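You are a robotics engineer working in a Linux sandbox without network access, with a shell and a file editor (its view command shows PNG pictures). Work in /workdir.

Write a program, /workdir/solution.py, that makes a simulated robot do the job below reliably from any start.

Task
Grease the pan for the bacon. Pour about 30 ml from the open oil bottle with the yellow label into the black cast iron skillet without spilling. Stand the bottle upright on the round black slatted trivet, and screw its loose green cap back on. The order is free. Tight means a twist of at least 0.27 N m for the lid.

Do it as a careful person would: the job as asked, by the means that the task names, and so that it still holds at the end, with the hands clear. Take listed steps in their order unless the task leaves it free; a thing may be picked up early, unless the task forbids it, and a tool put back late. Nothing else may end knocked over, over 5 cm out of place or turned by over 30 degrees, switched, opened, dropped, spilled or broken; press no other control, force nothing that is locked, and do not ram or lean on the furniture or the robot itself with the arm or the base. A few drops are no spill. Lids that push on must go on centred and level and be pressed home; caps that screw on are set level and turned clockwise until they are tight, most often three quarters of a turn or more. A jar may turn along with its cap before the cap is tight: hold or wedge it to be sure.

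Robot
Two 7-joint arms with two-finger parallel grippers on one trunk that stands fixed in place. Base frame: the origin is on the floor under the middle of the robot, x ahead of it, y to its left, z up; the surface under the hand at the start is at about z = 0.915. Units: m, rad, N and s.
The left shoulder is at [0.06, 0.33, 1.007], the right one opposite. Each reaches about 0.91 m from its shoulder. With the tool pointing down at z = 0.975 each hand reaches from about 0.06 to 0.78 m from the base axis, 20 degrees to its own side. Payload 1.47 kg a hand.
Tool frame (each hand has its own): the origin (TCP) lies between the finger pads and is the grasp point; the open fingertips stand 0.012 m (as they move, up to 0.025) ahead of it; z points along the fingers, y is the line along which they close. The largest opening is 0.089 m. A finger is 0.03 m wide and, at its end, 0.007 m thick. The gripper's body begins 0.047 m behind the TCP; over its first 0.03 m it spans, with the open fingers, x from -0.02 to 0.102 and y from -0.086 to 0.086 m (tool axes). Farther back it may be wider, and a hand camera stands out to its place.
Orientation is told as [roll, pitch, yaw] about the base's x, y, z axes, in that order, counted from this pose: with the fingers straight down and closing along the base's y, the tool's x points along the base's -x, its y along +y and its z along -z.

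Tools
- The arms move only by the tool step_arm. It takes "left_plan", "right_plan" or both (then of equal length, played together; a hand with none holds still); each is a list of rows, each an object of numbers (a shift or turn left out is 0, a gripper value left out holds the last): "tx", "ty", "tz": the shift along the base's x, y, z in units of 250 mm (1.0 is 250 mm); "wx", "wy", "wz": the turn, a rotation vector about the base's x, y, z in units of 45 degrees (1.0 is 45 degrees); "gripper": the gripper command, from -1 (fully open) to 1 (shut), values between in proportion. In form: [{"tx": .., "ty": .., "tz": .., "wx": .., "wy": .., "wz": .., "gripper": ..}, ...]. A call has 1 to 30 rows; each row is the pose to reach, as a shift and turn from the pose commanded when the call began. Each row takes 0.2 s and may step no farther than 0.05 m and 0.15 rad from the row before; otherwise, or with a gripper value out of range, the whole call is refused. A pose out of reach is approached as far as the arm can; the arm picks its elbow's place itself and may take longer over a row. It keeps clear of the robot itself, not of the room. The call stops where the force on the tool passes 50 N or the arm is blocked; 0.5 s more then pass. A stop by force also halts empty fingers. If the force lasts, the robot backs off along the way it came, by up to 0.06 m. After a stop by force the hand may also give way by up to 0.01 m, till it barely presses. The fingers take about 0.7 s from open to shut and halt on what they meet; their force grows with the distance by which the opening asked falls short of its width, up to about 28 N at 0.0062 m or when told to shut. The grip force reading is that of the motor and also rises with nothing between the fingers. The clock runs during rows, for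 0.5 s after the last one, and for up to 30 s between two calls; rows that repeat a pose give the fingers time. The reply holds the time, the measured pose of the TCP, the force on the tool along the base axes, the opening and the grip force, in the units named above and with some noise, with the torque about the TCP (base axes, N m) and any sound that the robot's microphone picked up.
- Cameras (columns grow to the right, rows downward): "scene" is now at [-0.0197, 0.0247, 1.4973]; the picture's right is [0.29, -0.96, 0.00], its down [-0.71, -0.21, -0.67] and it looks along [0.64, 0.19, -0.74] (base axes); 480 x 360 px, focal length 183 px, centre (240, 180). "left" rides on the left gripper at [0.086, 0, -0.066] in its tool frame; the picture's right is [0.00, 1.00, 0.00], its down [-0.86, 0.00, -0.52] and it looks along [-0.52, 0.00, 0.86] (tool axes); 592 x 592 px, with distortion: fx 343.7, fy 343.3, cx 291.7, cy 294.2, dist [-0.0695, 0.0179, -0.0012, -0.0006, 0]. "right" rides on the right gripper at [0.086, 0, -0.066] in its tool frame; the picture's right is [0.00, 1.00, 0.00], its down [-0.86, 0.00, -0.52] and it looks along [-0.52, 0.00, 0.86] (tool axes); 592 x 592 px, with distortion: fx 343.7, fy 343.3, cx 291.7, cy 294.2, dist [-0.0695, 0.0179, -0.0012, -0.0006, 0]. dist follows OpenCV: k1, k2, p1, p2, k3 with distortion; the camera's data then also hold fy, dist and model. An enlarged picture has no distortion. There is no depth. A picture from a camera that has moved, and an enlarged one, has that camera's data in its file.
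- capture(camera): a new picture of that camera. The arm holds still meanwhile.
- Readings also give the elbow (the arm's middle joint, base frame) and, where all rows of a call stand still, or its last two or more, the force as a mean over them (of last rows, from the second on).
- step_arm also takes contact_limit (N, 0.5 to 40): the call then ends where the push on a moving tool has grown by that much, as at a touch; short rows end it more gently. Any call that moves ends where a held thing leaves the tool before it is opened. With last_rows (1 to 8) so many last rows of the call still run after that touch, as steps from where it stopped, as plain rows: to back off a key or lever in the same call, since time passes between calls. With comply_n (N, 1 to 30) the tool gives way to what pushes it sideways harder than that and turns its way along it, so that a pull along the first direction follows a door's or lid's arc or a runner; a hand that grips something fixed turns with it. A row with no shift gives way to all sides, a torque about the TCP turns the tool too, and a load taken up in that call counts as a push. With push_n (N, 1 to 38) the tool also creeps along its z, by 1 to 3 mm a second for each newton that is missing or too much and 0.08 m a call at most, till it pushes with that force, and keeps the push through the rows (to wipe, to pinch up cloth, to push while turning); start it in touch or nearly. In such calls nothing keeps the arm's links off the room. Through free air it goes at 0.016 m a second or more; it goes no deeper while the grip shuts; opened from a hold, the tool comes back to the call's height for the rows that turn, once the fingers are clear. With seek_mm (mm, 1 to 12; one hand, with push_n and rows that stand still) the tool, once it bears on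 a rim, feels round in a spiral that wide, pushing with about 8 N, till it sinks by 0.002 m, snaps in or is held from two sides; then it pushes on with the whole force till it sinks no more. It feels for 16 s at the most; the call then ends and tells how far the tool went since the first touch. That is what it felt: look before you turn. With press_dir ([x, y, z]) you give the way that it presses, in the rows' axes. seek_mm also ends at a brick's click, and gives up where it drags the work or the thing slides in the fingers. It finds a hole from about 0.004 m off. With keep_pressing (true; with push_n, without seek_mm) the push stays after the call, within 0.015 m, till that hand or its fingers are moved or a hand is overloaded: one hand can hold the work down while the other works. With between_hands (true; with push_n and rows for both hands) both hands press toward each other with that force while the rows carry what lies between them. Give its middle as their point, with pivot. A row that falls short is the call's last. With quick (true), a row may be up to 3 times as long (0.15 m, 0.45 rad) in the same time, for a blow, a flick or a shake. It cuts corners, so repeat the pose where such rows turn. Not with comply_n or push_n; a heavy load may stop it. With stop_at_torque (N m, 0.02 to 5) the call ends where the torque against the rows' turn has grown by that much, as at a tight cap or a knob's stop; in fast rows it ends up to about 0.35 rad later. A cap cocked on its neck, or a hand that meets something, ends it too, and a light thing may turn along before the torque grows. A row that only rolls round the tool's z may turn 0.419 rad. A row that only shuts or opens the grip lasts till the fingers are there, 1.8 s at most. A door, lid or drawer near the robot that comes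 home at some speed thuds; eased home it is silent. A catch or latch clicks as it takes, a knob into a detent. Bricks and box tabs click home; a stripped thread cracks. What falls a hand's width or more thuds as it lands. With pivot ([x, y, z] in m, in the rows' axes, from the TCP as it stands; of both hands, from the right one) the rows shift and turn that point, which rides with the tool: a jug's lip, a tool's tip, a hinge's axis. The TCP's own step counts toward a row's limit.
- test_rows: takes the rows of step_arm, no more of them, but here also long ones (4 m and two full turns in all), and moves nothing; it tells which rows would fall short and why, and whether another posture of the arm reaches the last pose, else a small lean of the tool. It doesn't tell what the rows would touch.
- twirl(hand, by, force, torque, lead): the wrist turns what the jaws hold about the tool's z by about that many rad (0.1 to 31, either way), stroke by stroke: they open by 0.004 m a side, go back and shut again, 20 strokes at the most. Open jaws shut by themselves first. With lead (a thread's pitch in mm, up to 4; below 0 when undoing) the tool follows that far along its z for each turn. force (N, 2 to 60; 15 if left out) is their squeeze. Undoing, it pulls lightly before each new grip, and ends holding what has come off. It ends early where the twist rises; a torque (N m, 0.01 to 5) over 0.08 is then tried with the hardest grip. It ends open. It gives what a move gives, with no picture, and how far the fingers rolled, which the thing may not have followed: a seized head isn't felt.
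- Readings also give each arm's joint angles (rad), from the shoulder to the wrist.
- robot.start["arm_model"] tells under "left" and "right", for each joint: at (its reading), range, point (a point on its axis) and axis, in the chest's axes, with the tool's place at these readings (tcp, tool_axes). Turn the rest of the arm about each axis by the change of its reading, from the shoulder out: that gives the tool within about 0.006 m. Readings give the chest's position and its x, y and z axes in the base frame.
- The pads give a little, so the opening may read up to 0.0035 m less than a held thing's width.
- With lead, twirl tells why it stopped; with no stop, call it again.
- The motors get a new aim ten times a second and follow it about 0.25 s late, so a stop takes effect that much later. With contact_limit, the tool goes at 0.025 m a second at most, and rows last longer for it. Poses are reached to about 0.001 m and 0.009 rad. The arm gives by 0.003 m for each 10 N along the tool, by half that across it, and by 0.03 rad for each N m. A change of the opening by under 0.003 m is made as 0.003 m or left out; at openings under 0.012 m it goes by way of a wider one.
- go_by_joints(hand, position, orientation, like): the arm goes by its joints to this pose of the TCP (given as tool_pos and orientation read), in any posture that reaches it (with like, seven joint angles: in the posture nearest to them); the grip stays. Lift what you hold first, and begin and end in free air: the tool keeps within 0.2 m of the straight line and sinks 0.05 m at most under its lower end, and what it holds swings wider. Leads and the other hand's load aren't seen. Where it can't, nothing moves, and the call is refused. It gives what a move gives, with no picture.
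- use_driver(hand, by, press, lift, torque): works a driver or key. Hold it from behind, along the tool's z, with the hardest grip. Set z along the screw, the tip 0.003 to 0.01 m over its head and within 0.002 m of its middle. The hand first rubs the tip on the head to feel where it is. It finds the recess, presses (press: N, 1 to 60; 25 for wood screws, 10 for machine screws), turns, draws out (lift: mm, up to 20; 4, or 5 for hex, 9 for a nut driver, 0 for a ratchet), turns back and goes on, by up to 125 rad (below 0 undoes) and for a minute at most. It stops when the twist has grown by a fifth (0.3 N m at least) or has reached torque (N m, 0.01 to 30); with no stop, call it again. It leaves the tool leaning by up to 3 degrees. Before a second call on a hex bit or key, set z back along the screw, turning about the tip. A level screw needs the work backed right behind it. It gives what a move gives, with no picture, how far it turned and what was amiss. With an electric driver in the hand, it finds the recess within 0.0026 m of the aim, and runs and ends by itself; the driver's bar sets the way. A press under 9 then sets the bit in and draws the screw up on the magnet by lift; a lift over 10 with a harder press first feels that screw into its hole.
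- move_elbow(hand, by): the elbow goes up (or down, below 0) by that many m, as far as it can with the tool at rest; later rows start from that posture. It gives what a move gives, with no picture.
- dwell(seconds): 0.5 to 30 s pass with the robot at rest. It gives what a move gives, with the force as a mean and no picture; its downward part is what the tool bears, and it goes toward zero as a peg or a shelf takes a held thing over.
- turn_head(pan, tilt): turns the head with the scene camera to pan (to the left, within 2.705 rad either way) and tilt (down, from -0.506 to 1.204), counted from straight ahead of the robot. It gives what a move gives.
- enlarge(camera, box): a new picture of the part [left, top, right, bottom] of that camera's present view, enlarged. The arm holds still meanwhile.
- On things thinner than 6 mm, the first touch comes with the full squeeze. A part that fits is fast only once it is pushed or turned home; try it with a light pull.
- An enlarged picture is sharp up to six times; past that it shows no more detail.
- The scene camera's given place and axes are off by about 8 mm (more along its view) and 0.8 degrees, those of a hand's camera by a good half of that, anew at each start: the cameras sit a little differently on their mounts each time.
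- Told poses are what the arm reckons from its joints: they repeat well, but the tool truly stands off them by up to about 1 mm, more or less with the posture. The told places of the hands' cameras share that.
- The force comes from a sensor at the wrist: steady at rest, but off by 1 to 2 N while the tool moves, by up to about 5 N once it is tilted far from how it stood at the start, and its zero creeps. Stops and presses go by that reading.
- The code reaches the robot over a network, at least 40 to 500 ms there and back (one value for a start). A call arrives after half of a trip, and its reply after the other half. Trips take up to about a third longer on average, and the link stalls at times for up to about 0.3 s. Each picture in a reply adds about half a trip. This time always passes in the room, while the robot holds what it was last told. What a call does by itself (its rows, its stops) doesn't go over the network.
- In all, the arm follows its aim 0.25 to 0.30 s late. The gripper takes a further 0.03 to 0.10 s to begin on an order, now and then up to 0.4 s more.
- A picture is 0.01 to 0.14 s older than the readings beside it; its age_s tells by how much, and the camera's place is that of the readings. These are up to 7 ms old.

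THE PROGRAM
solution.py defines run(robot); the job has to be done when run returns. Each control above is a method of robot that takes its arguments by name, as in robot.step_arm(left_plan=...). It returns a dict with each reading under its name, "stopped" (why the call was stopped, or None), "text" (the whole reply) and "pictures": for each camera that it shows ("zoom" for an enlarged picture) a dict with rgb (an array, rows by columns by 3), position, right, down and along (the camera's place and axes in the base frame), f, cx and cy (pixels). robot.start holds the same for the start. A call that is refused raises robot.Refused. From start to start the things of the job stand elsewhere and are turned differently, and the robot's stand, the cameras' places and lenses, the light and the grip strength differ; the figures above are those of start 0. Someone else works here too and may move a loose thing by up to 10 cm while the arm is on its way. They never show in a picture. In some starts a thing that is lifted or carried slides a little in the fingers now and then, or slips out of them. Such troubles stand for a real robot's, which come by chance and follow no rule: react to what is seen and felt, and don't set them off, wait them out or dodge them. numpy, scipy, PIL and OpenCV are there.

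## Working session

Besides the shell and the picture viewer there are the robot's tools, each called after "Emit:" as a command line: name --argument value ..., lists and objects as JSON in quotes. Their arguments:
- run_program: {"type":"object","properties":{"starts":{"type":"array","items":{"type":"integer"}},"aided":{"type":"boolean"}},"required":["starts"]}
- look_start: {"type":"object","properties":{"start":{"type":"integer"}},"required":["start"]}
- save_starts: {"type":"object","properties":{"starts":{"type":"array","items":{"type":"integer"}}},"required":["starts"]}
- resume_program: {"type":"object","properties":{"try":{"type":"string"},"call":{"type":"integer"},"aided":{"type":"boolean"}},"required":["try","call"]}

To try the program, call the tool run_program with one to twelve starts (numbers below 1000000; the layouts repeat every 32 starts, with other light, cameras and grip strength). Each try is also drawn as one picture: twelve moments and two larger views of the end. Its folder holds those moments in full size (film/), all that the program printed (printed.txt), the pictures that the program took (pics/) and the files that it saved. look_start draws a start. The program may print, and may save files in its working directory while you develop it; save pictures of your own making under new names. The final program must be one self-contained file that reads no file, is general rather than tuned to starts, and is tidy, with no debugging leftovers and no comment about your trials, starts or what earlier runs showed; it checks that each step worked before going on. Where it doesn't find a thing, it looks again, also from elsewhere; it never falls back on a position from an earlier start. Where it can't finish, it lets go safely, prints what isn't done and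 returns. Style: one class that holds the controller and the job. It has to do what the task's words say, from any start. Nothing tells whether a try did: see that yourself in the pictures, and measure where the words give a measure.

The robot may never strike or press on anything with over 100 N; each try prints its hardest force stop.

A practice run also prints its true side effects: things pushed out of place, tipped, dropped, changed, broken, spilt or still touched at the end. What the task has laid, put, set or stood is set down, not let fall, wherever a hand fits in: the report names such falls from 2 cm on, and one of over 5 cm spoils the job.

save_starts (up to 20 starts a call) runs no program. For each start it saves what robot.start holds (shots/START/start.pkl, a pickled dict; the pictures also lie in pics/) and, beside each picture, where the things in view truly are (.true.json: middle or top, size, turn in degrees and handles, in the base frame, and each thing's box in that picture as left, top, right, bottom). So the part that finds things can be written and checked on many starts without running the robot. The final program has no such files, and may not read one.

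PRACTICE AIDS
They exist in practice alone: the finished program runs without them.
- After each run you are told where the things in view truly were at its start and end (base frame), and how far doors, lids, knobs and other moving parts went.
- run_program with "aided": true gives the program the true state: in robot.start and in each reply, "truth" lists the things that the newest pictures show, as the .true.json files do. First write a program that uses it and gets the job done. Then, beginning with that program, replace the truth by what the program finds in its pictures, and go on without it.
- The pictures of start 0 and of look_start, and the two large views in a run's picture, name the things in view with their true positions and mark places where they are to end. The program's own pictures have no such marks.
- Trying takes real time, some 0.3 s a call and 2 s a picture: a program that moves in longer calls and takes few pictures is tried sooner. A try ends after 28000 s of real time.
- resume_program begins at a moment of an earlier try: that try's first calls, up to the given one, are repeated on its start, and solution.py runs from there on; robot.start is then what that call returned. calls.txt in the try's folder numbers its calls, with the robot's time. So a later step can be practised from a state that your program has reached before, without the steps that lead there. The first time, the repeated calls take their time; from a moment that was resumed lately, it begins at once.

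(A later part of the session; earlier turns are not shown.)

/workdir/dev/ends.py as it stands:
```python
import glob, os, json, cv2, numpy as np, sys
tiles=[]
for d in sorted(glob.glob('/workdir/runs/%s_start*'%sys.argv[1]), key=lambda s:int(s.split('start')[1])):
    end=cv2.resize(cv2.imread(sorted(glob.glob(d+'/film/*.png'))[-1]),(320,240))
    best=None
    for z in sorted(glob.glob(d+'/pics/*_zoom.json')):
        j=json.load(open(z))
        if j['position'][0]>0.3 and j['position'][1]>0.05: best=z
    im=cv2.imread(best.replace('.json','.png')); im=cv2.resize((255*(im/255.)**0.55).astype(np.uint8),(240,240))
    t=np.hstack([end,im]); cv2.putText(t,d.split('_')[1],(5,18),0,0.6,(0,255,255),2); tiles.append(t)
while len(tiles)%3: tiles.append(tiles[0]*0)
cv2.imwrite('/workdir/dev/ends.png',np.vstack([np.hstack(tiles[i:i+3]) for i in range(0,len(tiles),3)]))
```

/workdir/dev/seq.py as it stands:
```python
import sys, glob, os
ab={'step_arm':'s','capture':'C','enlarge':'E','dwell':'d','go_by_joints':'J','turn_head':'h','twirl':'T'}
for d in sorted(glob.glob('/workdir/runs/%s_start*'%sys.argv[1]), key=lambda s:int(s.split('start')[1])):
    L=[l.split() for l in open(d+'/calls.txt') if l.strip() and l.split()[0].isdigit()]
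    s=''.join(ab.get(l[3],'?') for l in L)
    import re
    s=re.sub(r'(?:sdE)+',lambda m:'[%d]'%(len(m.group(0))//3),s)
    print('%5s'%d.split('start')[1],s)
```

```bash
cd /workdir; python dev/ends.py 064; python dev/seq.py 064
```

```text
836036 JsJhChCEhChCEssCsCsssEsEdssssshCEdshCEJsCEssEEdE[9]ssssJshCEhCCCCssCsCssssssssCsCssshCEssdsdsdhCEsEsdsssdsdsdsCsCssCsCsCsssTsssJEsshCEshCEhCshCEhCssdsdsdsdsdssdsdhCEhCsssshCE
837037 JsJhChCEhChCEssCsCsEsEdssssshCEdshCEJsCEssEEdE[10]ssssJshCEhCCCCssCsCssssssCsCssshCEssdsdhCEsEsdssdsdsdsCsCsCsCssTsssJEssshCEshCEhCshCEhCssdsdhCEhCsssshCE
838038 JsJhChCEhChCEssCsCsEsEdssssshCEdshCEJsCEssEEdE[9]ssssJshCEhCCCCssCsCssssssCsCssshCEssdsdhCEsEsdsdsdsdsCsCsCsCssTsssJEsssshCEshCEhCshCEhCssdsdhCEhCsssshCE
839039 JsJhChCEhChCEssCsCsEsEdssssshCEdshCEJsCEssEEdE[11]ssssJshCEhCCCCssCsCssssssssCsCssshCEssdsdhCEsEsdsssdsdsdsCsCsCsCsssTsssJEsshCEshCEhCssdsdhCEhCsssshCE
840040 JsJhChCEhChCEssCsCsssEsEdssssshCEdshCEJsCEssEEdE[9]ssssJshCEhCCCCssCsCssssssCsCssshCEssdsdhCEsEsdssdsdsdsdsCsCsCsCssssTsssJEssshCEshCEhCshCEhCssdsdhCEhCsssshCE
841041 JsJhChCEhChCEssCsCsssEsEdssssshCEdshCEJsCEssEEdE[10]ssssJshCEhCCCCssCsCsssssssCsCssshCEssdsdhCEsEsdsssdsdsdsCsCssCsCsCssTsssJEsshCEshCEhCshCEhCssdsdhCEhCsssshCE
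842042 JsJhChCEhChCEssCsCsEsEdssssshCEssdsdhCEsEsdssssshCEEssdsdhCEsEsdssssshCEdshCEJsCEssEEsEEdE[11]ssssJshCEhCCCCssCsCssssssCsCssshCEssdsdhCEsEsdssdsdsdsCsCsCsCsCssssTsssJEssshCEshCEhCshCEhCssdsdhCEhCsssshCE
843043 JsJhChCEhChCEssCsCsEsEdssssshCEdsEJsCEssEEdE[12]ssssJshCEhCCCCssCsCsssssssCsCssshCEssdsdhCEsEsdssssdsdsdsdsCsCsCsCssssTsssJEshCEshCEhCssdsdhCEhCsssshCE
844044 JsJhChCEhChCEssCsCsssEsEdssssshCEdshCEJsCEssEEdE[10]ssssJshCEhCCCCssCsCssssssssCsCssshCEssdsdhCEsEsdssdsdsdsdsdsdsCsCsssCsCsCsssTsssJEssshCEshCEhCshCEhCssdsdhCEhCsssshCE
845045 JsJhChCEhChCEssCsCssEsEdssssshCEdshCEJsCEssEEdE[10]ssssJshCEhCCCCssCsCssssssCsCssshCEssdsdhCEsEsdssdsdsdsCsCssCsCssTsssJEssshCEshCEhCshCEhCssdsdhCEhCsssshCE
846046 JsJChCEhChCEssCsCsssEsEdssssshCEdshCEJsCEssCEEdE[9]sssssssEshCEhCshCEssdsdhCEsssshChCEssCsCssEsEdssssshCEshCEhCCsssJCCssCsCssssssCsCssshCEssdsdhCEsEsdssssdsdsdsCsCssCsCssTsssJEshCEshCEhCshCEhCssdsdhCEhCsssshCE
847047 JsJhChCEhChCEssCsCsEsEdssssshCEssdsdsdhCEsEsdssssshCEdshCEJsCEssEEdE[9]ssssJshCEhCCCCssCsCssssssssCsCssshCEssdsdhCEsEsdsssdsdsdsCsCsCsCsCsssTsssJEsshCEssdsdhCEsEsdssssshCEshCEhCshCEhCssdsdhCEhCsssshCE
```

View /workdir/dev/ends.png

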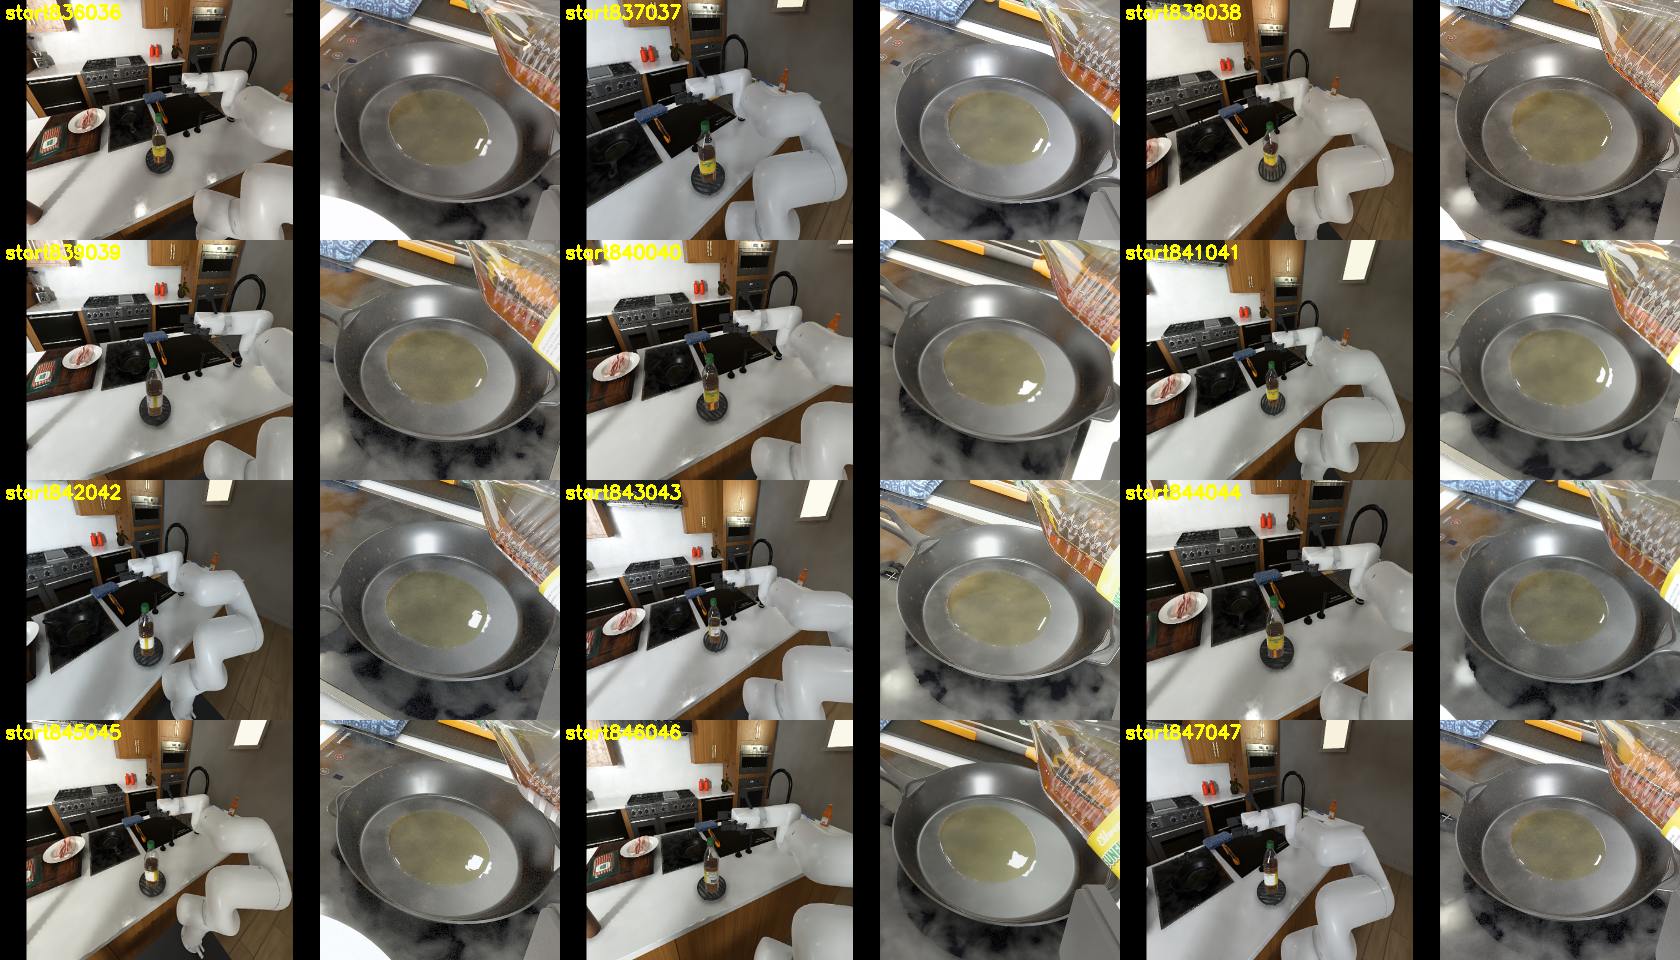

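```bash
cd /workdir && cmp solution.py dev/job.py && echo same && wc -l solution.py && python -c "import ast;ast.parse(open('solution.py').read());print('ok')" && grep -n "open(\|np.load\|imread\|imwrite\|truth\|pickle" solution.py; grep -n "#" solution.py | head -100
```

```text
same
1122 solution.py
ok
18:# The robot.
29:# Outline of one open finger in the tool frame: each edge's ends and its outward direction.
37:# The things. Heights on the bottle count from its foot; the skillet's circles are (radius, z).
50:# The job.
52:# The bottle is thin and square. CARRY_GRIP still holds it if it turns from its corners on to its flat sides.
93:    # ---------------------------------------------------------------- geometry
141:    # ---------------------------------------------------------------- motion
245:    # ---------------------------------------------------------------- cameras
371:    # ---------------------------------------------------------------- perception
538:    # ---------------------------------------------------------------- the bottle
570:        # Down here the fingers stand out against the counter, which gives the best calibration.
709:    # ---------------------------------------------------------------- pouring
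816:        # The fuller the bottle, the sooner the oil reaches its mouth.
831:    # ---------------------------------------------------------------- the cap
874:        # Upside down it shows its hollow, which is much darker than its outer wall.
917:            # With the fingers slanting outwards the hand reaches farther.
923:            # The fingers close along the trivet's rim.
1008:        # Held gently and pressed on to the counter, the bottle stands plumb and does not rock under the cap.
1024:    # ---------------------------------------------------------------- the trivet
1050:            # The resting fingers may hide the cap from the head.
1055:    # ---------------------------------------------------------------- the whole job
```

```bash
cd /workdir && ls runs | tail -5 && ls runs/064 | head -30
```

```text
064_start843043
064_start844044
064_start845045
064_start846046
064_start847047ls: cannot access 'runs/064': No such file or directory
```

```bash
cd /workdir && sed -n 1,380p solution.py
```

```text
"""Pour 30 ml of oil into the skillet, cap the bottle and stand it on the trivet.

The right hand holds the bottle from the side. The left hand watches the puddle in the
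skillet and afterwards screws the cap on. Units are m, rad, N and s unless a name says otherwise.
"""
import warnings

import cv2
import numpy as np
from scipy.spatial.transform import Rotation

UP = np.array([0.0, 0.0, 1.0])
NOUGHT = np.zeros(3)
TOOL_DOWN = np.diag([-1.0, 1.0, -1.0])
CIRCLE = np.linspace(0, 2 * np.pi, 60, endpoint=False)
HALF_CIRCLE = np.linspace(-1.6, 1.6, 21)

# The robot.
SHOULDER = {"left": np.array([0.06, 0.33]), "right": np.array([0.06, -0.33])}
HAND_CAMERA = np.array([0.086, 0.0, -0.066])
FULL_OPENING = 0.0887
LEFT_DOWN_POSTURE = [0.0, -0.4, 0.0, 1.4, 0.0, 2.0, -2.0]
LEFT_SIDE_POSTURE = [0.0, -0.2, 0.0, 1.8, 1.4, 1.4, -1.7]
RIGHT_SIDE_POSTURE = [-0.5, -0.4, 0.0, 2.1, 1.4, 1.6, -1.9]
LEFT_REST = np.array([0.28, 0.42, 1.34])
LEFT_ASIDE = np.array([0.52, 0.42, 1.33])
RIGHT_REST = np.array([0.44, -0.26, 1.32])
RIGHT_WAIT = np.array([0.42, -0.36, 1.15])
# Outline of one open finger in the tool frame: each edge's ends and its outward direction.
FINGER_EDGES = [
    ((0.0145, 0.0524, 0.0115), (0.0145, 0.0524, -0.0015), (0.0, 1.0, 0.0)),
    ((0.0145, 0.0464, 0.0125), (0.0145, 0.0514, 0.0125), (0.7, 0.0, 0.7)),
    ((0.0125, 0.0444, 0.0120), (-0.0122, 0.0444, 0.0120), (0.0, -0.9, 0.4)),
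    ((-0.0142, 0.0444, 0.0090), (-0.0142, 0.0444, -0.0330), (-0.4, -0.9, 0.0)),
]

# The things. Heights on the bottle count from its foot; the skillet's circles are (radius, z).
COUNTER = 0.915
TRIVET_TOP = 0.933
TRIVET_RADIUS = 0.09
PAN_RIM = (0.126, 0.972)
PAN_FLOOR = (0.098, 0.928)
BOTTLE_HEIGHT = 0.273
RING_HEIGHT = 0.2545
RING_RADIUS = 0.0177
CAP_HEIGHT = 0.018
CAP_RADIUS = 0.0183
CAP_AND_RING_HEIGHT = 0.0244

# The job.
GRIP_HEIGHT = 0.105
# The bottle is thin and square. CARRY_GRIP still holds it if it turns from its corners on to its flat sides.
BOTTLE_GRIPS = (0.0753, 0.0721, 0.0689, 0.0657, 0.0625)
CARRY_GRIP = BOTTLE_GRIPS[3]
GENTLE_SQUEEZE = 13.5
CARRY_Z = 1.15
CAP_GRIP_Z = COUNTER + 0.027
CAP_ON_RIM_Z = COUNTER + BOTTLE_HEIGHT + CAP_HEIGHT / 2
CAP_TURN_Z = CAP_ON_RIM_Z + 0.007
CAPPING_SPOT = np.array([0.41, 0.1])
TIPPING_SPOT = np.array([0.43, -0.05])
CAP_YAWS = (0.1, 0.1 + np.pi / 2)
TARGET_ML = 30.0
OIL_FILM = 0.0022
OIL_NEWTON_PER_ML = 0.009
OIL_ML_PER_DEGREE = 43.0
TIGHT_TWIST = 0.4


class Job:
    """The robot's controller, its perception and the steps of the job."""

    def __init__(self, robot):
        self.robot = robot
        self.state = dict(robot.start)
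        self.mount = {hand: NOUGHT for hand in SHOULDER}
        self.backdrop = {hand: robot.start["pictures"][hand]["rgb"].mean(2) for hand in SHOULDER}
        self.cast = {camera: self.colour_cast(view["rgb"]) for camera, view in robot.start["pictures"].items()}
        self.opening = {hand: FULL_OPENING for hand in SHOULDER}
        self.head_fix = np.eye(3)
        self.wide_view = {}
        self.trivet = None
        self.tare = 0.0
        self.bottle_held = False
        self.footing = COUNTER
        self.neck_in_hand = None
        self.cap_held = False
        self.cap_depth = None
        self.capped = False
        self.dry_tint = None
        self.poured_ml = 0.0

    # ---------------------------------------------------------------- geometry

    @staticmethod
    def at(point, z):
        return np.array([point[0], point[1], z])

    @staticmethod
    def apart(a, b):
        return float(np.hypot(a[0] - b[0], a[1] - b[1]))

    @staticmethod
    def downward(yaw):
        return Rotation.from_rotvec(yaw * UP).as_matrix() @ TOOL_DOWN

    @staticmethod
    def sideways(yaw, roll=0.0, pitch=0.0):
        """Tool axes with the fingers level along `yaw` and the camera on top."""
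        ahead = np.array([np.cos(yaw), np.sin(yaw), 0.0])
        level = np.column_stack([UP, np.cross(ahead, UP), ahead])
        return level @ Rotation.from_euler("yz", [pitch, roll]).as_matrix()

    @staticmethod
    def heading(point):
        """The yaw at which the right arm comfortably holds a thing at `point` from the side."""
        dx, dy = point[:2] - SHOULDER["right"]
        reach, hand, bend = np.hypot(dx, dy), 0.28, np.radians(48)
        wrist = np.sqrt(max(0.0, reach ** 2 - (hand * np.sin(bend)) ** 2)) - hand * np.cos(bend)
        wrist = np.clip(wrist, 0.34, 0.6)
        cosine = (reach ** 2 + hand ** 2 - wrist ** 2) / (2 * reach * hand)
        return np.arctan2(dy, dx) + np.arccos(np.clip(cosine, -1, 1))

    @staticmethod
    def arc(radius, z, angles=CIRCLE):
        return np.stack([radius * np.cos(angles), radius * np.sin(angles), np.full_like(angles, z)], -1)

    @staticmethod
    def lattice(spans, step):
        ticks = [step * np.arange(-round(span / step), round(span / step) + 1) for span in spans]
        return np.stack(np.meshgrid(*ticks, indexing="ij"), -1).reshape(-1, 3)

    def search(self, score, centre, spans, step, least, axes=np.eye(3)):
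        """The best scoring point in a box round `centre`, found coarse to fine; None if it scores too little."""
        for _ in range(3):
            points = centre + self.lattice(spans, step) @ axes.T
            scores = score(points)
            centre, spans, step = points[scores.argmax()], step * np.sign(spans), step / 4
        return centre if scores.max() > least else None

    # ---------------------------------------------------------------- motion

    def call(self, control, **arguments):
        reply = getattr(self.robot, control)(**arguments)
        self.state.update(reply)
        return reply

    def place(self, hand):
        return np.array(self.state[hand + "_tool_pos"])

    def axes(self, hand):
        return Rotation.from_euler("xyz", self.state[hand + "_orientation"]).as_matrix() @ TOOL_DOWN

    def rows(self, hand, steps, **options):
        """Play rows of (shift, rotation vector); returns why they were stopped, or None."""
        names = ("tx", "ty", "tz", "wx", "wy", "wz")
        plan = [dict(zip(names, np.r_[shift / 0.25, turn / (np.pi / 4)].tolist())) for shift, turn in steps]
        return self.call("step_arm", **{hand + "_plan": plan}, **options)["stopped"]

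    def glide(self, hand, goal, axes=None, speed=0.14, spin=0.45, **options):
        """Go straight towards a pose with a soft start and end; returns why it stopped, or None."""
        shift = goal - self.place(hand)
        turn = NOUGHT if axes is None else Rotation.from_matrix(axes @ self.axes(hand).T).as_rotvec()
        count = max(2.0, np.linalg.norm(shift) / speed / 0.2, np.linalg.norm(turn) / spin / 0.2)
        legs = int(np.ceil(count / 30))
        time = np.linspace(0, 1, int(np.ceil(count / legs)) + 1)[1:]
        steps = [(share * shift, share * turn) for share in (3 - 2 * time) * time ** 2 / legs]
        for _ in range(legs):
            stopped = self.rows(hand, steps, **options)
            if stopped:
                return stopped
        return None

    def move(self, hand, goal, axes=None, within=0.012, **options):
        """Go to a pose through free air, and make sure that the hand got there."""
        for _ in range(2):
            stopped = self.glide(hand, goal, axes, **options)
            if stopped:
                break
            if np.linalg.norm(self.place(hand) - goal) < within:
                return
        raise RuntimeError(f"the {hand} hand did not get to {np.round(goal, 2)}: {stopped or 'out of reach'}")

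    def settle(self, hand, goal, axes):
        """Go to a pose as exactly as the arm can."""
        for _ in range(3):
            self.move(hand, goal, axes, speed=0.05)
            if self.apart(self.place(hand), goal) < 0.0006:
                return

    def rise(self, hand, z, within=0.03, **options):
        if self.place(hand)[2] < z - 0.008:
            self.move(hand, self.at(self.place(hand), z), within=within, **options)

    def change_posture(self, hand, goal, axes, posture):
        """Go by the joints to near a pose, in a given posture; where the arm finds no such way, go straight."""
        orientation = Rotation.from_matrix(axes @ TOOL_DOWN).as_euler("xyz").tolist()
        for shift in ([0, 0, 0], [0.04, 0, 0], [0.04, 0.04, -0.02], [-0.04, 0, -0.02]):
            try:
                reply = self.call("go_by_joints", hand=hand, position=np.add(goal, shift).tolist(),
                                  orientation=orientation, like=posture)
            except self.robot.Refused:
                continue
            if not reply["stopped"]:
                return
        self.move(hand, goal, axes, within=0.05)

    def grip(self, hand, opening):
        """Drive the fingers to an opening; returns the one that they reach."""
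        self.call("step_arm", **{hand + "_plan": [{"gripper": 1 - 2 * opening / FULL_OPENING}] * 4})
        self.opening[hand] = opening
        return self.state[hand + "_width"]

    def weight(self, seconds=0.5):
        """The downward force that the bottle puts on the resting right hand."""
        return -self.call("dwell", seconds=seconds)["right_mean force"][2] - self.tare

    def rest_left(self):
        """Take the left hand straight up off what it worked on and then aside, with the elbow up again."""
        if self.axes("left")[2, 2] > -0.8:
            self.rise("left", 1.24)
            self.move("left", LEFT_ASIDE, within=0.05)
        elif self.apart(self.place("left"), LEFT_REST) > 0.07:
            self.rise("left", 1.26 if self.place("left")[2] > 1.15 else 1.13, within=0.1)
            self.move("left", self.at(LEFT_REST, 1.27) - [0.0, 0.1, 0.0], within=0.05)
        else:
            return
        self.change_posture("left", LEFT_REST, self.downward(0.6), LEFT_DOWN_POSTURE)

    def rest_right(self):
        """Take the right hand up and aside, and unwind its upper arm if many moves have turned it."""
        if np.linalg.norm(self.place("right") - RIGHT_REST) > 0.07:
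            self.rise("right", RIGHT_REST[2])
            self.move("right", RIGHT_REST, self.sideways(1.3), within=0.04, speed=0.12)
            if abs(self.stance("right")[2]) > 0.8:
                self.change_posture("right", RIGHT_REST, self.sideways(1.3), RIGHT_SIDE_POSTURE)

    def get_ready(self):
        """Bring both hands up and out of the head's view, the right one pointing sideways, and look round."""
        self.change_posture("left", LEFT_REST, self.downward(0.6), LEFT_DOWN_POSTURE)
        self.move("right", np.array([0.35, -0.3, 1.35]), self.downward(0.0), within=0.04)
        self.change_posture("right", RIGHT_REST, self.sideways(1.3), RIGHT_SIDE_POSTURE)
        self.trivet = self.find_trivet()

    # ---------------------------------------------------------------- cameras

    def stance(self, camera):
        return np.array(self.state["head pan, tilt" if camera == "scene" else camera + "_joint angles"])

    def view(self, camera, box=None):
        """A new picture, with the camera's place and axes corrected for its mount."""
        if box is None:
            view = self.wide_view[camera] = dict(self.robot.capture(camera=camera)["pictures"][camera])
        else:
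            view = dict(self.robot.enlarge(camera=camera, box=box)["pictures"]["zoom"])
        view["axes"] = np.array([view["right"], view["down"], view["along"]], float)
        view["eye"] = np.array(view["position"], float)
        view["camera"], view["stance"] = camera, self.stance(camera)
        if camera == "scene":
            view["axes"] = self.head_fix @ view["axes"]
            return view
        if box is None and self.state[camera + "_width"] > FULL_OPENING - 0.001:
            self.calibrate_hand_camera(camera, view)
        view["eye"] = view["eye"] + self.axes(camera) @ self.mount[camera]
        return view

    def calibrate_hand_camera(self, hand, view):
        """Find how far the camera sits off its told place from the outline of the open fingers."""
        self.backdrop[hand] = np.maximum(self.backdrop[hand], view["rgb"].mean(2))
        image = cv2.GaussianBlur(self.backdrop[hand].astype(np.float32), (0, 0), 1.5)
        edge = np.concatenate([np.linspace(a, b, 10) for a, b, _ in FINGER_EDGES])
        out = 0.0008 * np.repeat([normal for _, _, normal in FINGER_EDGES], 10, axis=0)
        edge, out = (np.r_[half, half * [1, -1, 1]] for half in (edge, out))
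        place, axes = self.place(hand), self.axes(hand)

        def contrast(offsets):
            outer, inner = (self.sample(view, image, place + (edge + side - offsets[:, None]) @ axes.T)
                            for side in (out, -out))
            return (outer - inner).mean(1)

        offset = self.search(contrast, NOUGHT, [0.0135] * 3, 0.0015, 25)
        if offset is not None:
            self.mount[hand] = offset

    def calibrate_head(self, view, seen, true):
        """Turn the head camera's axes so that a point seen at `seen` lies where it truly is."""
        a, b = (view["axes"] @ (p - view["eye"]) / np.linalg.norm(p - view["eye"]) for p in (seen, true))
        self.head_fix = Rotation.from_rotvec(np.cross(b, a)).as_matrix() @ self.head_fix

    def turn_head(self, pan, tilt, within):
        if np.abs(self.stance("scene") - [pan, tilt]).max() > within:
            self.call("turn_head", pan=float(pan), tilt=float(tilt))

    def face(self, point):
        """Turn the head towards a point, since its camera errs least in the middle of the picture."""
        dx, dy, dz = point - self.robot.start["pictures"]["scene"]["position"]
        self.turn_head(np.arctan2(dy, dx), min(1.2, np.arctan2(-dz, np.hypot(dx, dy))), 0.1)

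    def look(self, pan, tilt=0.75):
        """Turn the head and take its picture."""
        self.turn_head(pan, tilt, 0.02)
        return self.view("scene")

    def views(self):
        """Pictures of the counter from ever new directions, for a thing that is not found yet."""
        for pan, tilt in ((0.0, 0.75), (0.45, 0.8), (-0.45, 0.8)):
            yield self.look(pan, tilt)
        yield self.view("left")
        yield self.view("right")
        yield self.look(0.0, 0.9)

    def close_up(self, camera, point, reach):
        """An enlarged picture that shows at least `reach` round a point."""
        if camera == "scene":
            self.face(point)
        wide = self.wide_view.get(camera)
        if wide is None or np.abs(wide["stance"] - self.stance(camera)).max() > 0.01:
            wide = self.view(camera)
        height, width = wide["rgb"].shape[:2]
        half = reach * wide["f"] / np.linalg.norm(point - wide["eye"]) * np.array([width / height, 1])
        middle = self.project(wide, point)
        box = np.clip(np.r_[middle - half, middle + half], 0, [width, height] * 2)
        return self.view(camera, box.round().astype(int).tolist() if (box[2:] - box[:2]).min() > 8 else None)

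    @staticmethod
    def project(view, points):
        local = (points - view["eye"]) @ view["axes"].T
        depth = np.maximum(local[..., 2], 1e-3)
        x, y = np.clip(local[..., 0] / depth, -3, 3), np.clip(local[..., 1] / depth, -3, 3)
        if view.get("dist") is not None:
            k1, k2, p1, p2, k3 = view["dist"]
            r = x * x + y * y
            gain = 1 + r * (k1 + r * (k2 + r * k3))
            x, y = (x * gain + 2 * p1 * x * y + p2 * (r + 2 * x * x),
                    y * gain + 2 * p2 * x * y + p1 * (r + 2 * y * y))
        return np.stack([view["f"] * x + view["cx"], view.get("fy", view["f"]) * y + view["cy"]], -1)

    def sample(self, view, image, points):
        """The image's values where a table of points appears in it; zero outside the picture."""
        pixels = self.project(view, points).astype(np.float32)
        image = image.astype(np.float32)
        return np.concatenate([cv2.remap(image, part[..., 0], part[..., 1], cv2.INTER_LINEAR)
                               for part in np.array_split(pixels, len(pixels) // 20000 + 1)])

    @staticmethod
    def smooth(view, blur):
        return cv2.GaussianBlur(view["rgb"].astype(np.float32), (0, 0), blur)

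    def balanced(self, view):
        """The picture's colours as shares of the white counter's."""
        image = self.smooth(view, 0.8)
        strip = [0.45, 0.0, COUNTER] + self.lattice([0.12, 0.4, 0], 0.01)
        colours = self.sample(view, image, strip[:, None])[:, 0]
        colours = colours[colours.min(1) > 0]
        if len(colours) < 20:
            colours = image.reshape(-1, 3)
        bright = colours[colours.mean(1) >= np.percentile(colours.mean(1), 60)]
        return image / np.maximum(np.median(bright, axis=0), 1)

    @staticmethod
    def colour_cast(rgb):
        """A camera's gain for each colour, from the bright part of a picture of the white counter."""
        colours = rgb[(rgb.max(2) < 250) & (rgb.min(2) >= 0.75 * rgb.max(2))].astype(np.float32) + 1
        white = np.median(colours[colours.mean(1) >= np.percentile(colours.mean(1), 75)], axis=0)
        return white / white.mean()

    def greenness(self, view, blur, gain=5):
        red, green, blue = np.log(self.smooth(view, 0.7) / self.cast[view["camera"]] + 12).transpose(2, 0, 1)
        return cv2.GaussianBlur(np.clip(gain * (green - np.maximum(red, blue)) - 0.15, 0, 1), (0, 0), blur)

    # ---------------------------------------------------------------- perception

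    def fit_ring(self, view, centre, spans, axes=np.eye(3)):
        """The middle of the thin green ring on the open bottle's neck, whose axis is `axes`' z, or None."""
        gain, least = (5, 0.45) if view["camera"] == "scene" else (9, 0.2)
        image = self.greenness(view, 0.0005 * view["f"] / np.linalg.norm(centre - view["eye"]), gain)
        eye = (view["eye"] - centre) @ axes
        up, front = np.sign(eye[2]), np.arctan2(eye[1], eye[0]) + HALF_CIRCLE
        bands = (np.concatenate([self.arc(RING_RADIUS, z, front) for z in (-0.001, 0.0, 0.001)]),
                 self.arc(RING_RADIUS + 0.004, -0.005 * up, front), self.arc(RING_RADIUS - 0.004, 0.006 * up, front))
```

```bash
cd /workdir && sed -n 380,760p solution.py
```

```text
                 self.arc(RING_RADIUS + 0.004, -0.005 * up, front), self.arc(RING_RADIUS - 0.004, 0.006 * up, front))

        def match(points):
            ring, below, above = (self.sample(view, image, points[:, None] + band @ axes.T).mean(1) for band in bands)
            return ring - np.maximum(below, above)

        return self.search(match, centre, spans, 0.002, least, axes)

    def fit_cap(self, view, centre, spans, axes=np.eye(3), height=CAP_HEIGHT):
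        """The middle of a green cylinder with the cap's outline, seen from above, or None."""
        pixel = np.linalg.norm(centre - view["eye"]) / view["f"]
        image, margin = self.greenness(view, 0.0009 / pixel), max(0.0015, pixel)

        def match(points):
            eye = (view["eye"] - points.mean(0)) @ axes
            front = np.arctan2(eye[1], eye[0]) + HALF_CIRCLE
            outlines = (np.r_[self.arc(CAP_RADIUS + grow, -height / 2 - grow, front),
                              self.arc(CAP_RADIUS - 0.0017 + grow, height / 2 - 0.0005 + grow, front + np.pi)]
                        for grow in (-margin, margin))
            inside, outside = (self.sample(view, image, points[:, None] + line @ axes.T) for line in outlines)
            return (inside - outside).mean(1)

        return self.search(match, centre, spans, 1.5 * margin, 0.52, axes)

    def neck_height(self):
        """How high over the bottle's foot the middle of the green on its neck is."""
        return RING_HEIGHT + (0.01 if self.capped else 0.0)

    def fit_neck(self, view, centre, spans, axes=np.eye(3)):
        if self.capped:
            return self.fit_cap(view, centre, spans, axes, CAP_AND_RING_HEIGHT)
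        return self.fit_ring(view, centre, spans, axes)

    def fit_standing_neck(self, view, near, reach, surface=COUNTER):
        return self.fit_neck(view, self.at(near, surface + self.neck_height()), [reach, reach, 0])

    def see_neck(self, near, surface=COUNTER):
        """The standing bottle's neck as the head sees it near a place, or None; and the picture."""
        view = self.close_up("scene", self.at(near, surface + RING_HEIGHT), 0.07)
        return self.fit_standing_neck(view, near, 0.04, surface), view

    def bottle_candidates(self, view):
        """Places on the counter with amber oil under and over a bright label, best first."""
        colours = self.balanced(view)
        red, _, blue = np.log(colours + 0.06).transpose(2, 0, 1)
        amber = np.clip(3 * (red - blue) - 0.2, 0, 1) * (colours.mean(2) < 0.7)
        label = np.clip(4 * (colours[..., 1] - 0.35), 0, 1)
        counter = np.clip(4 * (colours[..., 2] - 0.4), 0, 1)
        places = [0.47, 0.05, COUNTER] + self.lattice([0.32, 0.55, 0], 0.005)
        towards = view["eye"] - places
        front = np.arctan2(towards[:, 1], towards[:, 0])[:, None] + np.linspace(-1, 1, 7)

        def band(image, radius, heights):
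            return np.mean([self.sample(view, image, places[:, None] + self.arc(radius, z, front)).mean(1)
                            for z in heights], axis=0)

        scores = (band(counter, 0.05, [0.0]) * band(amber, 0.036, [0.012, 0.022, 0.032])
                  * band(label, 0.037, [0.06, 0.08, 0.1, 0.115]) * band(amber, 0.036, [0.14, 0.15]))
        candidates = []
        while len(candidates) < 3 and scores.max() > 0.1:
            candidates.append(places[scores.argmax()])
            scores[np.linalg.norm(places - candidates[-1], axis=1) < 0.06] = 0
        return candidates

    def find_bottle(self):
        for view in self.views():
            for place in self.bottle_candidates(view):
                neck, _ = self.see_neck(place)
                if neck is not None:
                    return neck
        raise RuntimeError("no standing oil bottle was found")

    def fit_loose_cap(self, view, centre, spans):
        """The cap on the counter: lying flat, or else a lone green patch of its size, as when it is on its side."""
        flat = self.fit_cap(view, self.at(centre, COUNTER + CAP_HEIGHT / 2), spans)
        if flat is not None:
            return flat
        centre = self.at(centre, COUNTER + CAP_RADIUS)
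        image = self.greenness(view, 0.007 * view["f"] / np.linalg.norm(centre - view["eye"]))

        def match(points):
            green = self.sample(view, image, points[:, None] + np.r_[[NOUGHT], self.arc(0.04, 0.0, CIRCLE[::4])])
            return green[:, 0] - green[:, 1:].max(1)

        return self.search(match, centre, spans, 0.004, 0.55)

    def find_cap(self):
        for view in self.views():
            cap = self.fit_loose_cap(view, [0.44, 0.22], [0.3, 0.72, 0])
            if cap is not None:
                return cap
        raise RuntimeError("the cap was not found")

    def fit_trivet(self, view, centre, spans, least):
        """The middle of a black disc of the trivet's size on the bright counter, or None."""
        colours = self.balanced(view)
        dark = np.clip(5 * (0.6 - colours.mean(2)), 0, 1)
        black = dark * np.clip(10 * (0.2 - colours[..., 0] + colours[..., 2]), 0, 1)
        slats = np.concatenate([self.arc(share * TRIVET_RADIUS, 0.0, CIRCLE[::2]) for share in (0.35, 0.65, 0.9)])
        bands = ((black, self.arc(TRIVET_RADIUS - 0.005, 0.0)), (dark, self.arc(TRIVET_RADIUS + 0.011, 0.0)),
                 (black, slats))

        def match(points):
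            rim, beside, inside = (self.sample(view, image, points[:, None] + band) for image, band in bands)
            return (rim * (1 - beside)).mean(1) * inside.mean(1)

        return self.search(match, self.at(centre, TRIVET_TOP - 0.005), spans, 0.008, least)

    def find_trivet(self):
        for view in self.views():
            trivet = self.fit_trivet(view, [0.47, -0.1], [0.3, 0.55, 0], 0.5)
            if trivet is not None:
                return trivet
        raise RuntimeError("the trivet was not found")

    def fit_pan(self, view, centre, reach, least):
        """The skillet's middle from the faint edges of its rim and of its floor, or None."""
        image = np.log(self.smooth(view, 1.2).mean(2) + 10)
        gx, gy = cv2.Sobel(image, cv2.CV_32F, 1, 0) / 8, cv2.Sobel(image, cv2.CV_32F, 0, 1) / 8
        field = np.dstack([gx * gx - gy * gy, 2 * gx * gy]) / (gx * gx + gy * gy + 1e-4)[..., None]
        field = cv2.GaussianBlur(field, (0, 0), 1.2)

        def match(points):
            total = 0.0
            for (radius, z), share in ((PAN_RIM, 0.6), (PAN_FLOOR, 0.4)):
                circle = points[:, None] + self.arc(radius, z - PAN_FLOOR[1])
                pixels = self.project(view, circle)
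                tangent = np.roll(pixels, 1, axis=1) - np.roll(pixels, -1, axis=1)
                tx, ty = (tangent / (np.linalg.norm(tangent, axis=2, keepdims=True) + 1e-9)).transpose(2, 0, 1)
                seen = self.sample(view, field, circle)
                total = total + share * (seen[..., 0] * (ty * ty - tx * tx) - 2 * seen[..., 1] * tx * ty).mean(1)
            return total

        return self.search(match, self.at(centre, PAN_FLOOR[1]), [reach, reach, 0], 0.003, least)

    def find_pan(self):
        for middle in ([0.8, -0.08], [0.8, 0.08], [0.8, -0.24], [0.95, -0.08]):
            pan = self.fit_pan(self.close_up("scene", self.at(middle, 0.95), 0.22), middle, 0.24, 0.22)
            if pan is not None:
                return pan
        return self.watch_pan(np.array([0.8, -0.08, PAN_FLOOR[1]]))

    def find_free_spot(self, views, wanted=CAPPING_SPOT, length=0.0, cap=None):
        """A place near `wanted` with bare counter round it and for `length` to its left; `cap` counts as bare."""
        places = [0.44, 0.1, COUNTER] + self.lattice([0.3, 0.3, 0], 0.005).reshape(121, 121, 3)
        stretch = np.linalg.norm(places[..., :2] - SHOULDER["left"], axis=2) - self.apart(wanted, SHOULDER["left"])
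        for view in views:
            bare = self.sample(view, self.balanced(view).min(2), places) > 0.45
            if cap is not None:
                bare |= np.linalg.norm(places - cap, axis=2) < 0.05
            room = 0.005 * cv2.distanceTransform(np.pad(bare, 1).astype(np.uint8), cv2.DIST_L2, 5)[1:-1, 1:-1]
            room = np.min([np.roll(room, -cells, axis=1) for cells in range(1 + round(length / 0.005))], axis=0)
            usable = (room > 0.07) & (stretch < 0.042)
            if usable.any():
                merit = np.minimum(room, 0.12) - 0.3 * np.linalg.norm(places[..., :2] - wanted, axis=2)
                return places[usable][merit[usable].argmax()]
        raise RuntimeError("no free place was found on the counter")

    # ---------------------------------------------------------------- the bottle

    def right_yaw(self):
        x, y, _ = self.axes("right")[:, 2]
        return np.arctan2(y, x)

    def tilt(self):
        return np.arccos(np.clip(self.axes("right")[2, 0], -1, 1))

    def slide(self):
        """How far the bottle has slid down in the fingers."""
        return max(0.0, self.neck_height() - GRIP_HEIGHT - np.linalg.norm(self.neck_in_hand))

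    def lean(self):
        """How far the bottle has turned in the fingers, with its neck away from the hand."""
        return np.arctan2(self.neck_in_hand[2], self.neck_in_hand[0])

    def reach_bottle(self):
        """Bring the open right hand round the bottle; False if the bottle was not where it was seen."""
        self.rest_right()
        seen, self.footing = self.find_bottle(), COUNTER
        axes = self.sideways(self.heading(seen))
        ahead = axes[:, 2]
        self.move("right", self.at(seen, 1.32) - 0.13 * ahead, axes, within=0.04)
        self.move("right", self.at(seen, 1.2) - 0.12 * ahead, axes)
        view, mount = self.view("right"), self.mount["right"]
        neck = self.fit_standing_neck(view, seen, 0.05)
        if neck is None:
            return False
        stand_off = self.at(neck, COUNTER + GRIP_HEIGHT) - 0.085 * ahead
        if self.glide("right", stand_off, axes, speed=0.04, contact_limit=6):
            return False
        # Down here the fingers stand out against the counter, which gives the best calibration.
        self.view("right")
        view["eye"] = view["eye"] + axes @ (self.mount["right"] - mount)
        neck = self.fit_standing_neck(view, neck, 0.015)
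        if neck is None:
            return False
        middle = self.at(neck, COUNTER + GRIP_HEIGHT)
        self.settle("right", middle - 0.07 * ahead, axes)
        again, head_view = self.see_neck(seen)
        if again is not None and self.apart(again, seen) < 0.004:
            self.calibrate_head(head_view, again, neck)
            if not self.glide("right", middle - 0.002 * ahead, axes, speed=0.04, contact_limit=5):
                again, _ = self.see_neck(neck)
                if again is not None and self.apart(again, middle) < 0.012:
                    return True
        self.move("right", stand_off, axes, speed=0.05)
        return False

    def squeeze_bottle(self, widest=CARRY_GRIP):
        """Close the right fingers by steps, to `widest` and then till they press gently; True if they hold it."""
        for opening in BOTTLE_GRIPS:
            if opening < self.opening["right"]:
                if opening >= widest or self.state["right_gripper_force"] < GENTLE_SQUEEZE:
                    self.grip("right", opening)
        return self.opening["right"] + 0.002 < self.state["right_width"] < 0.085

    def shut_on_bottle(self, widest=CARRY_GRIP):
        self.tare += self.weight()
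        self.bottle_held = self.squeeze_bottle(widest)
        self.neck_in_hand = np.array([self.neck_height() - GRIP_HEIGHT, 0.0, 0.002])
        if not self.bottle_held:
            self.release_bottle()
        return self.bottle_held

    def release_bottle(self):
        """Open the right hand and draw it back from the bottle."""
        self.grip("right", FULL_OPENING)
        self.bottle_held = False
        back = -0.09 * self.sideways(self.right_yaw())[:, 2]
        self.move("right", self.place("right") + back, speed=0.06, within=0.03)

    def check_hold(self, camera="scene"):
        """See where the bottle now sits in the fingers; if its body has left them, let go and return False."""
        place, axes = self.place("right"), self.axes("right")
        if not self.squeeze_bottle():
            self.release_bottle()
            return False
        expected = place + axes @ (self.neck_in_hand - [0.015, 0, 0])
        for reach in (0.04, 0.09):
            view = self.close_up(camera, expected, reach + 0.04)
            neck = self.fit_neck(view, expected, [0, reach, reach], axes[:, [1, 2, 0]])
            if neck is not None:
                self.neck_in_hand = (neck - place) @ axes
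                break
        return True

    def take_bottle(self):
        """Grip the bottle and lift it; where it slides in the fingers, set it down and grip it anew."""
        for attempt in range(8):
            if self.bottle_held or (self.reach_bottle() and self.shut_on_bottle()):
                allowed = self.slide() + 0.014 + 0.003 * attempt
                self.squeeze_bottle()
                self.glide("right", self.at(self.place("right"), CARRY_Z), speed=0.06)
                if not self.check_hold():
                    continue
                if self.slide() < allowed:
                    return
                self.set_down(self.footing)
                self.grip_anew()
        raise RuntimeError("the bottle could not be picked up")

    def have_bottle_lifted(self):
        """Pick the bottle up, unless the hand already holds it aloft."""
        if not self.bottle_held or self.place("right")[2] < CARRY_Z - 0.05:
            self.take_bottle()

    def carry(self, place, yaw=None):
        """Carry the upright bottle over a place."""
        self.have_bottle_lifted()
        height = CARRY_Z + self.slide()
        self.rise("right", height, speed=0.06)
        axes = self.sideways(self.heading(place) if yaw is None else yaw)
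        self.move("right", self.at(place, height), axes, speed=0.12)
        if not self.check_hold():
            raise RuntimeError("the bottle slipped out of the hand on the way")

    def set_down(self, surface):
        """Lower the bottle until the surface under it bears it; lift it again if it has come to lean."""
        self.footing = surface
        lowest = self.at(self.place("right"), surface + GRIP_HEIGHT - 0.008)
        for _ in range(4):
            pitch = self.lean() if abs(self.lean()) > 0.07 else 0.0
            axes = self.sideways(self.right_yaw(), pitch=pitch)
            above = min(self.place("right")[2], lowest[2] + self.slide() + 0.05)
            self.move("right", self.at(lowest, above), axes, speed=0.08)
            if not (self.touch_down(lowest, axes) and self.check_hold()):
                break
            if abs(self.lean() - pitch) < 0.1:
                if self.place("right")[2] - surface - GRIP_HEIGHT - self.slide() < 0.012:
                    return
                break
            self.rise("right", self.place("right")[2] + 0.025, speed=0.05)
        raise RuntimeError("the bottle found no proper footing")

    def touch_down(self, lowest, axes):
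        """Lower the right hand slowly till the bottle's weight is off it; False if that does not happen."""
        for _ in range(3):
            self.glide("right", lowest, axes, speed=0.02, contact_limit=5)
            if self.lower_until(2.0):
                return True
        return False

    def lower_until(self, weight):
        """Lower the right hand by hairs until it bears less than `weight`; False if it does not."""
        for _ in range(5):
            excess = self.weight() - weight
            if excess < 0:
                return True
            self.rows("right", [(-min(0.004, 0.0006 + excess / 3000) * UP, NOUGHT)] * 2)
        return False

    def grip_anew(self, widest=CARRY_GRIP):
        """Let the bottle stand by itself for a moment, then hold it at the proper height."""
        self.grip("right", FULL_OPENING)
        self.bottle_held = False
        place, axes = self.place("right"), self.sideways(self.right_yaw())
        neck, _ = self.see_neck(place, self.footing)
        ahead = 0.0 if neck is None else np.clip((neck - place) @ axes[:, 2] - 0.002, -0.02, 0.02)
        goal = self.at(place, self.footing + GRIP_HEIGHT) + (ahead if abs(ahead) > 0.005 else 0.0) * axes[:, 2]
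        self.move("right", goal, axes, speed=0.04)
        return self.shut_on_bottle(widest)

    def stand_upright(self):
        if self.bottle_held:
            goal, yaw = self.at(self.place("right"), CARRY_Z + self.slide()), self.right_yaw()
            for roll in (0.5, 0.0):
                if self.tilt() > roll + 0.2:
                    self.move("right", goal, self.sideways(yaw, roll), spin=0.3)

    # ---------------------------------------------------------------- pouring

    @staticmethod
    def pouring_yaw(pan):
        """The right hand's yaw at the skillet: across the robot, as far as the arm's reach allows."""
        for yaw in np.radians([68, 60, 52, 44]):
            ahead, aside = np.array([np.cos(yaw), np.sin(yaw)]), np.array([np.sin(yaw), -np.cos(yaw)])
            if np.linalg.norm(pan[:2] - 0.17 * aside - 0.25 * ahead - SHOULDER["right"]) < 0.63:
                break
        return yaw

    def pouring_place(self, pan, yaw):
        """Where the hand has to be for the tilted bottle's mouth to hang over the skillet's middle."""
        neck = self.neck_in_hand
        mouth = neck * (1 + (BOTTLE_HEIGHT - RING_HEIGHT) / np.linalg.norm(neck))
        return self.at(pan - self.sideways(yaw, np.radians(82)) @ mouth, 1.11)

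    def watch_pan(self, pan):
        """Point the left camera at the skillet from beside the bottle; returns the skillet's middle."""
        for bearing, slope, distance in ((110, 48, 0.5), (116, 44, 0.55), (104, 52, 0.46)):
            bearing, slope = np.radians([bearing, slope])
            axes = self.sideways(bearing - np.radians(170), pitch=np.radians(34) - slope)
            eye = pan + distance * self.arc(np.cos(slope), np.sin(slope), np.array([bearing]))[0]
            if self.axes("left")[2, 2] < -0.8:
                self.change_posture("left", LEFT_ASIDE, axes, LEFT_SIDE_POSTURE)
            self.move("left", eye - axes @ HAND_CAMERA, axes, within=0.1)
            for reach in (0.08, 0.19):
                seen = self.fit_pan(self.close_up("left", pan + 0.02 * UP, reach + 0.09), pan, reach, 0.38)
                if seen is not None:
                    return seen
        raise RuntimeError("the skillet was not found")

    def aim(self, pan, yaw):
        """Bring the tilted bottle's mouth over the skillet, as both are now; returns the skillet's middle."""
        for _ in range(4):
            if not self.check_hold("left"):
                break
            seen = self.fit_pan(self.close_up("left", pan + 0.02 * UP, 0.17), pan, 0.12, 0.36)
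            pan = self.watch_pan(pan) if seen is None else seen
            place = self.pouring_place(pan, yaw)
            if self.apart(place, self.place("right")) < 0.012:
                return pan
            self.move("right", place, speed=0.04)
        raise RuntimeError("the bottle's mouth could not be brought over the skillet")

    def floor_tint(self, pan, yaw):
        """The skillet's middle, and how yellow its floor is in a plan of 1 mm a pixel. Aims anew if it was moved."""
        for _ in range(3):
            view = self.close_up("left", pan + 0.02 * UP, 0.15)
            seen = self.fit_pan(view, pan, 0.04, 0.28)
            if seen is not None and self.apart(seen, pan) < 0.016:
                plan = (pan + self.lattice([0.11, 0.11, 0], 0.001)).reshape(221, 221, 3)
```

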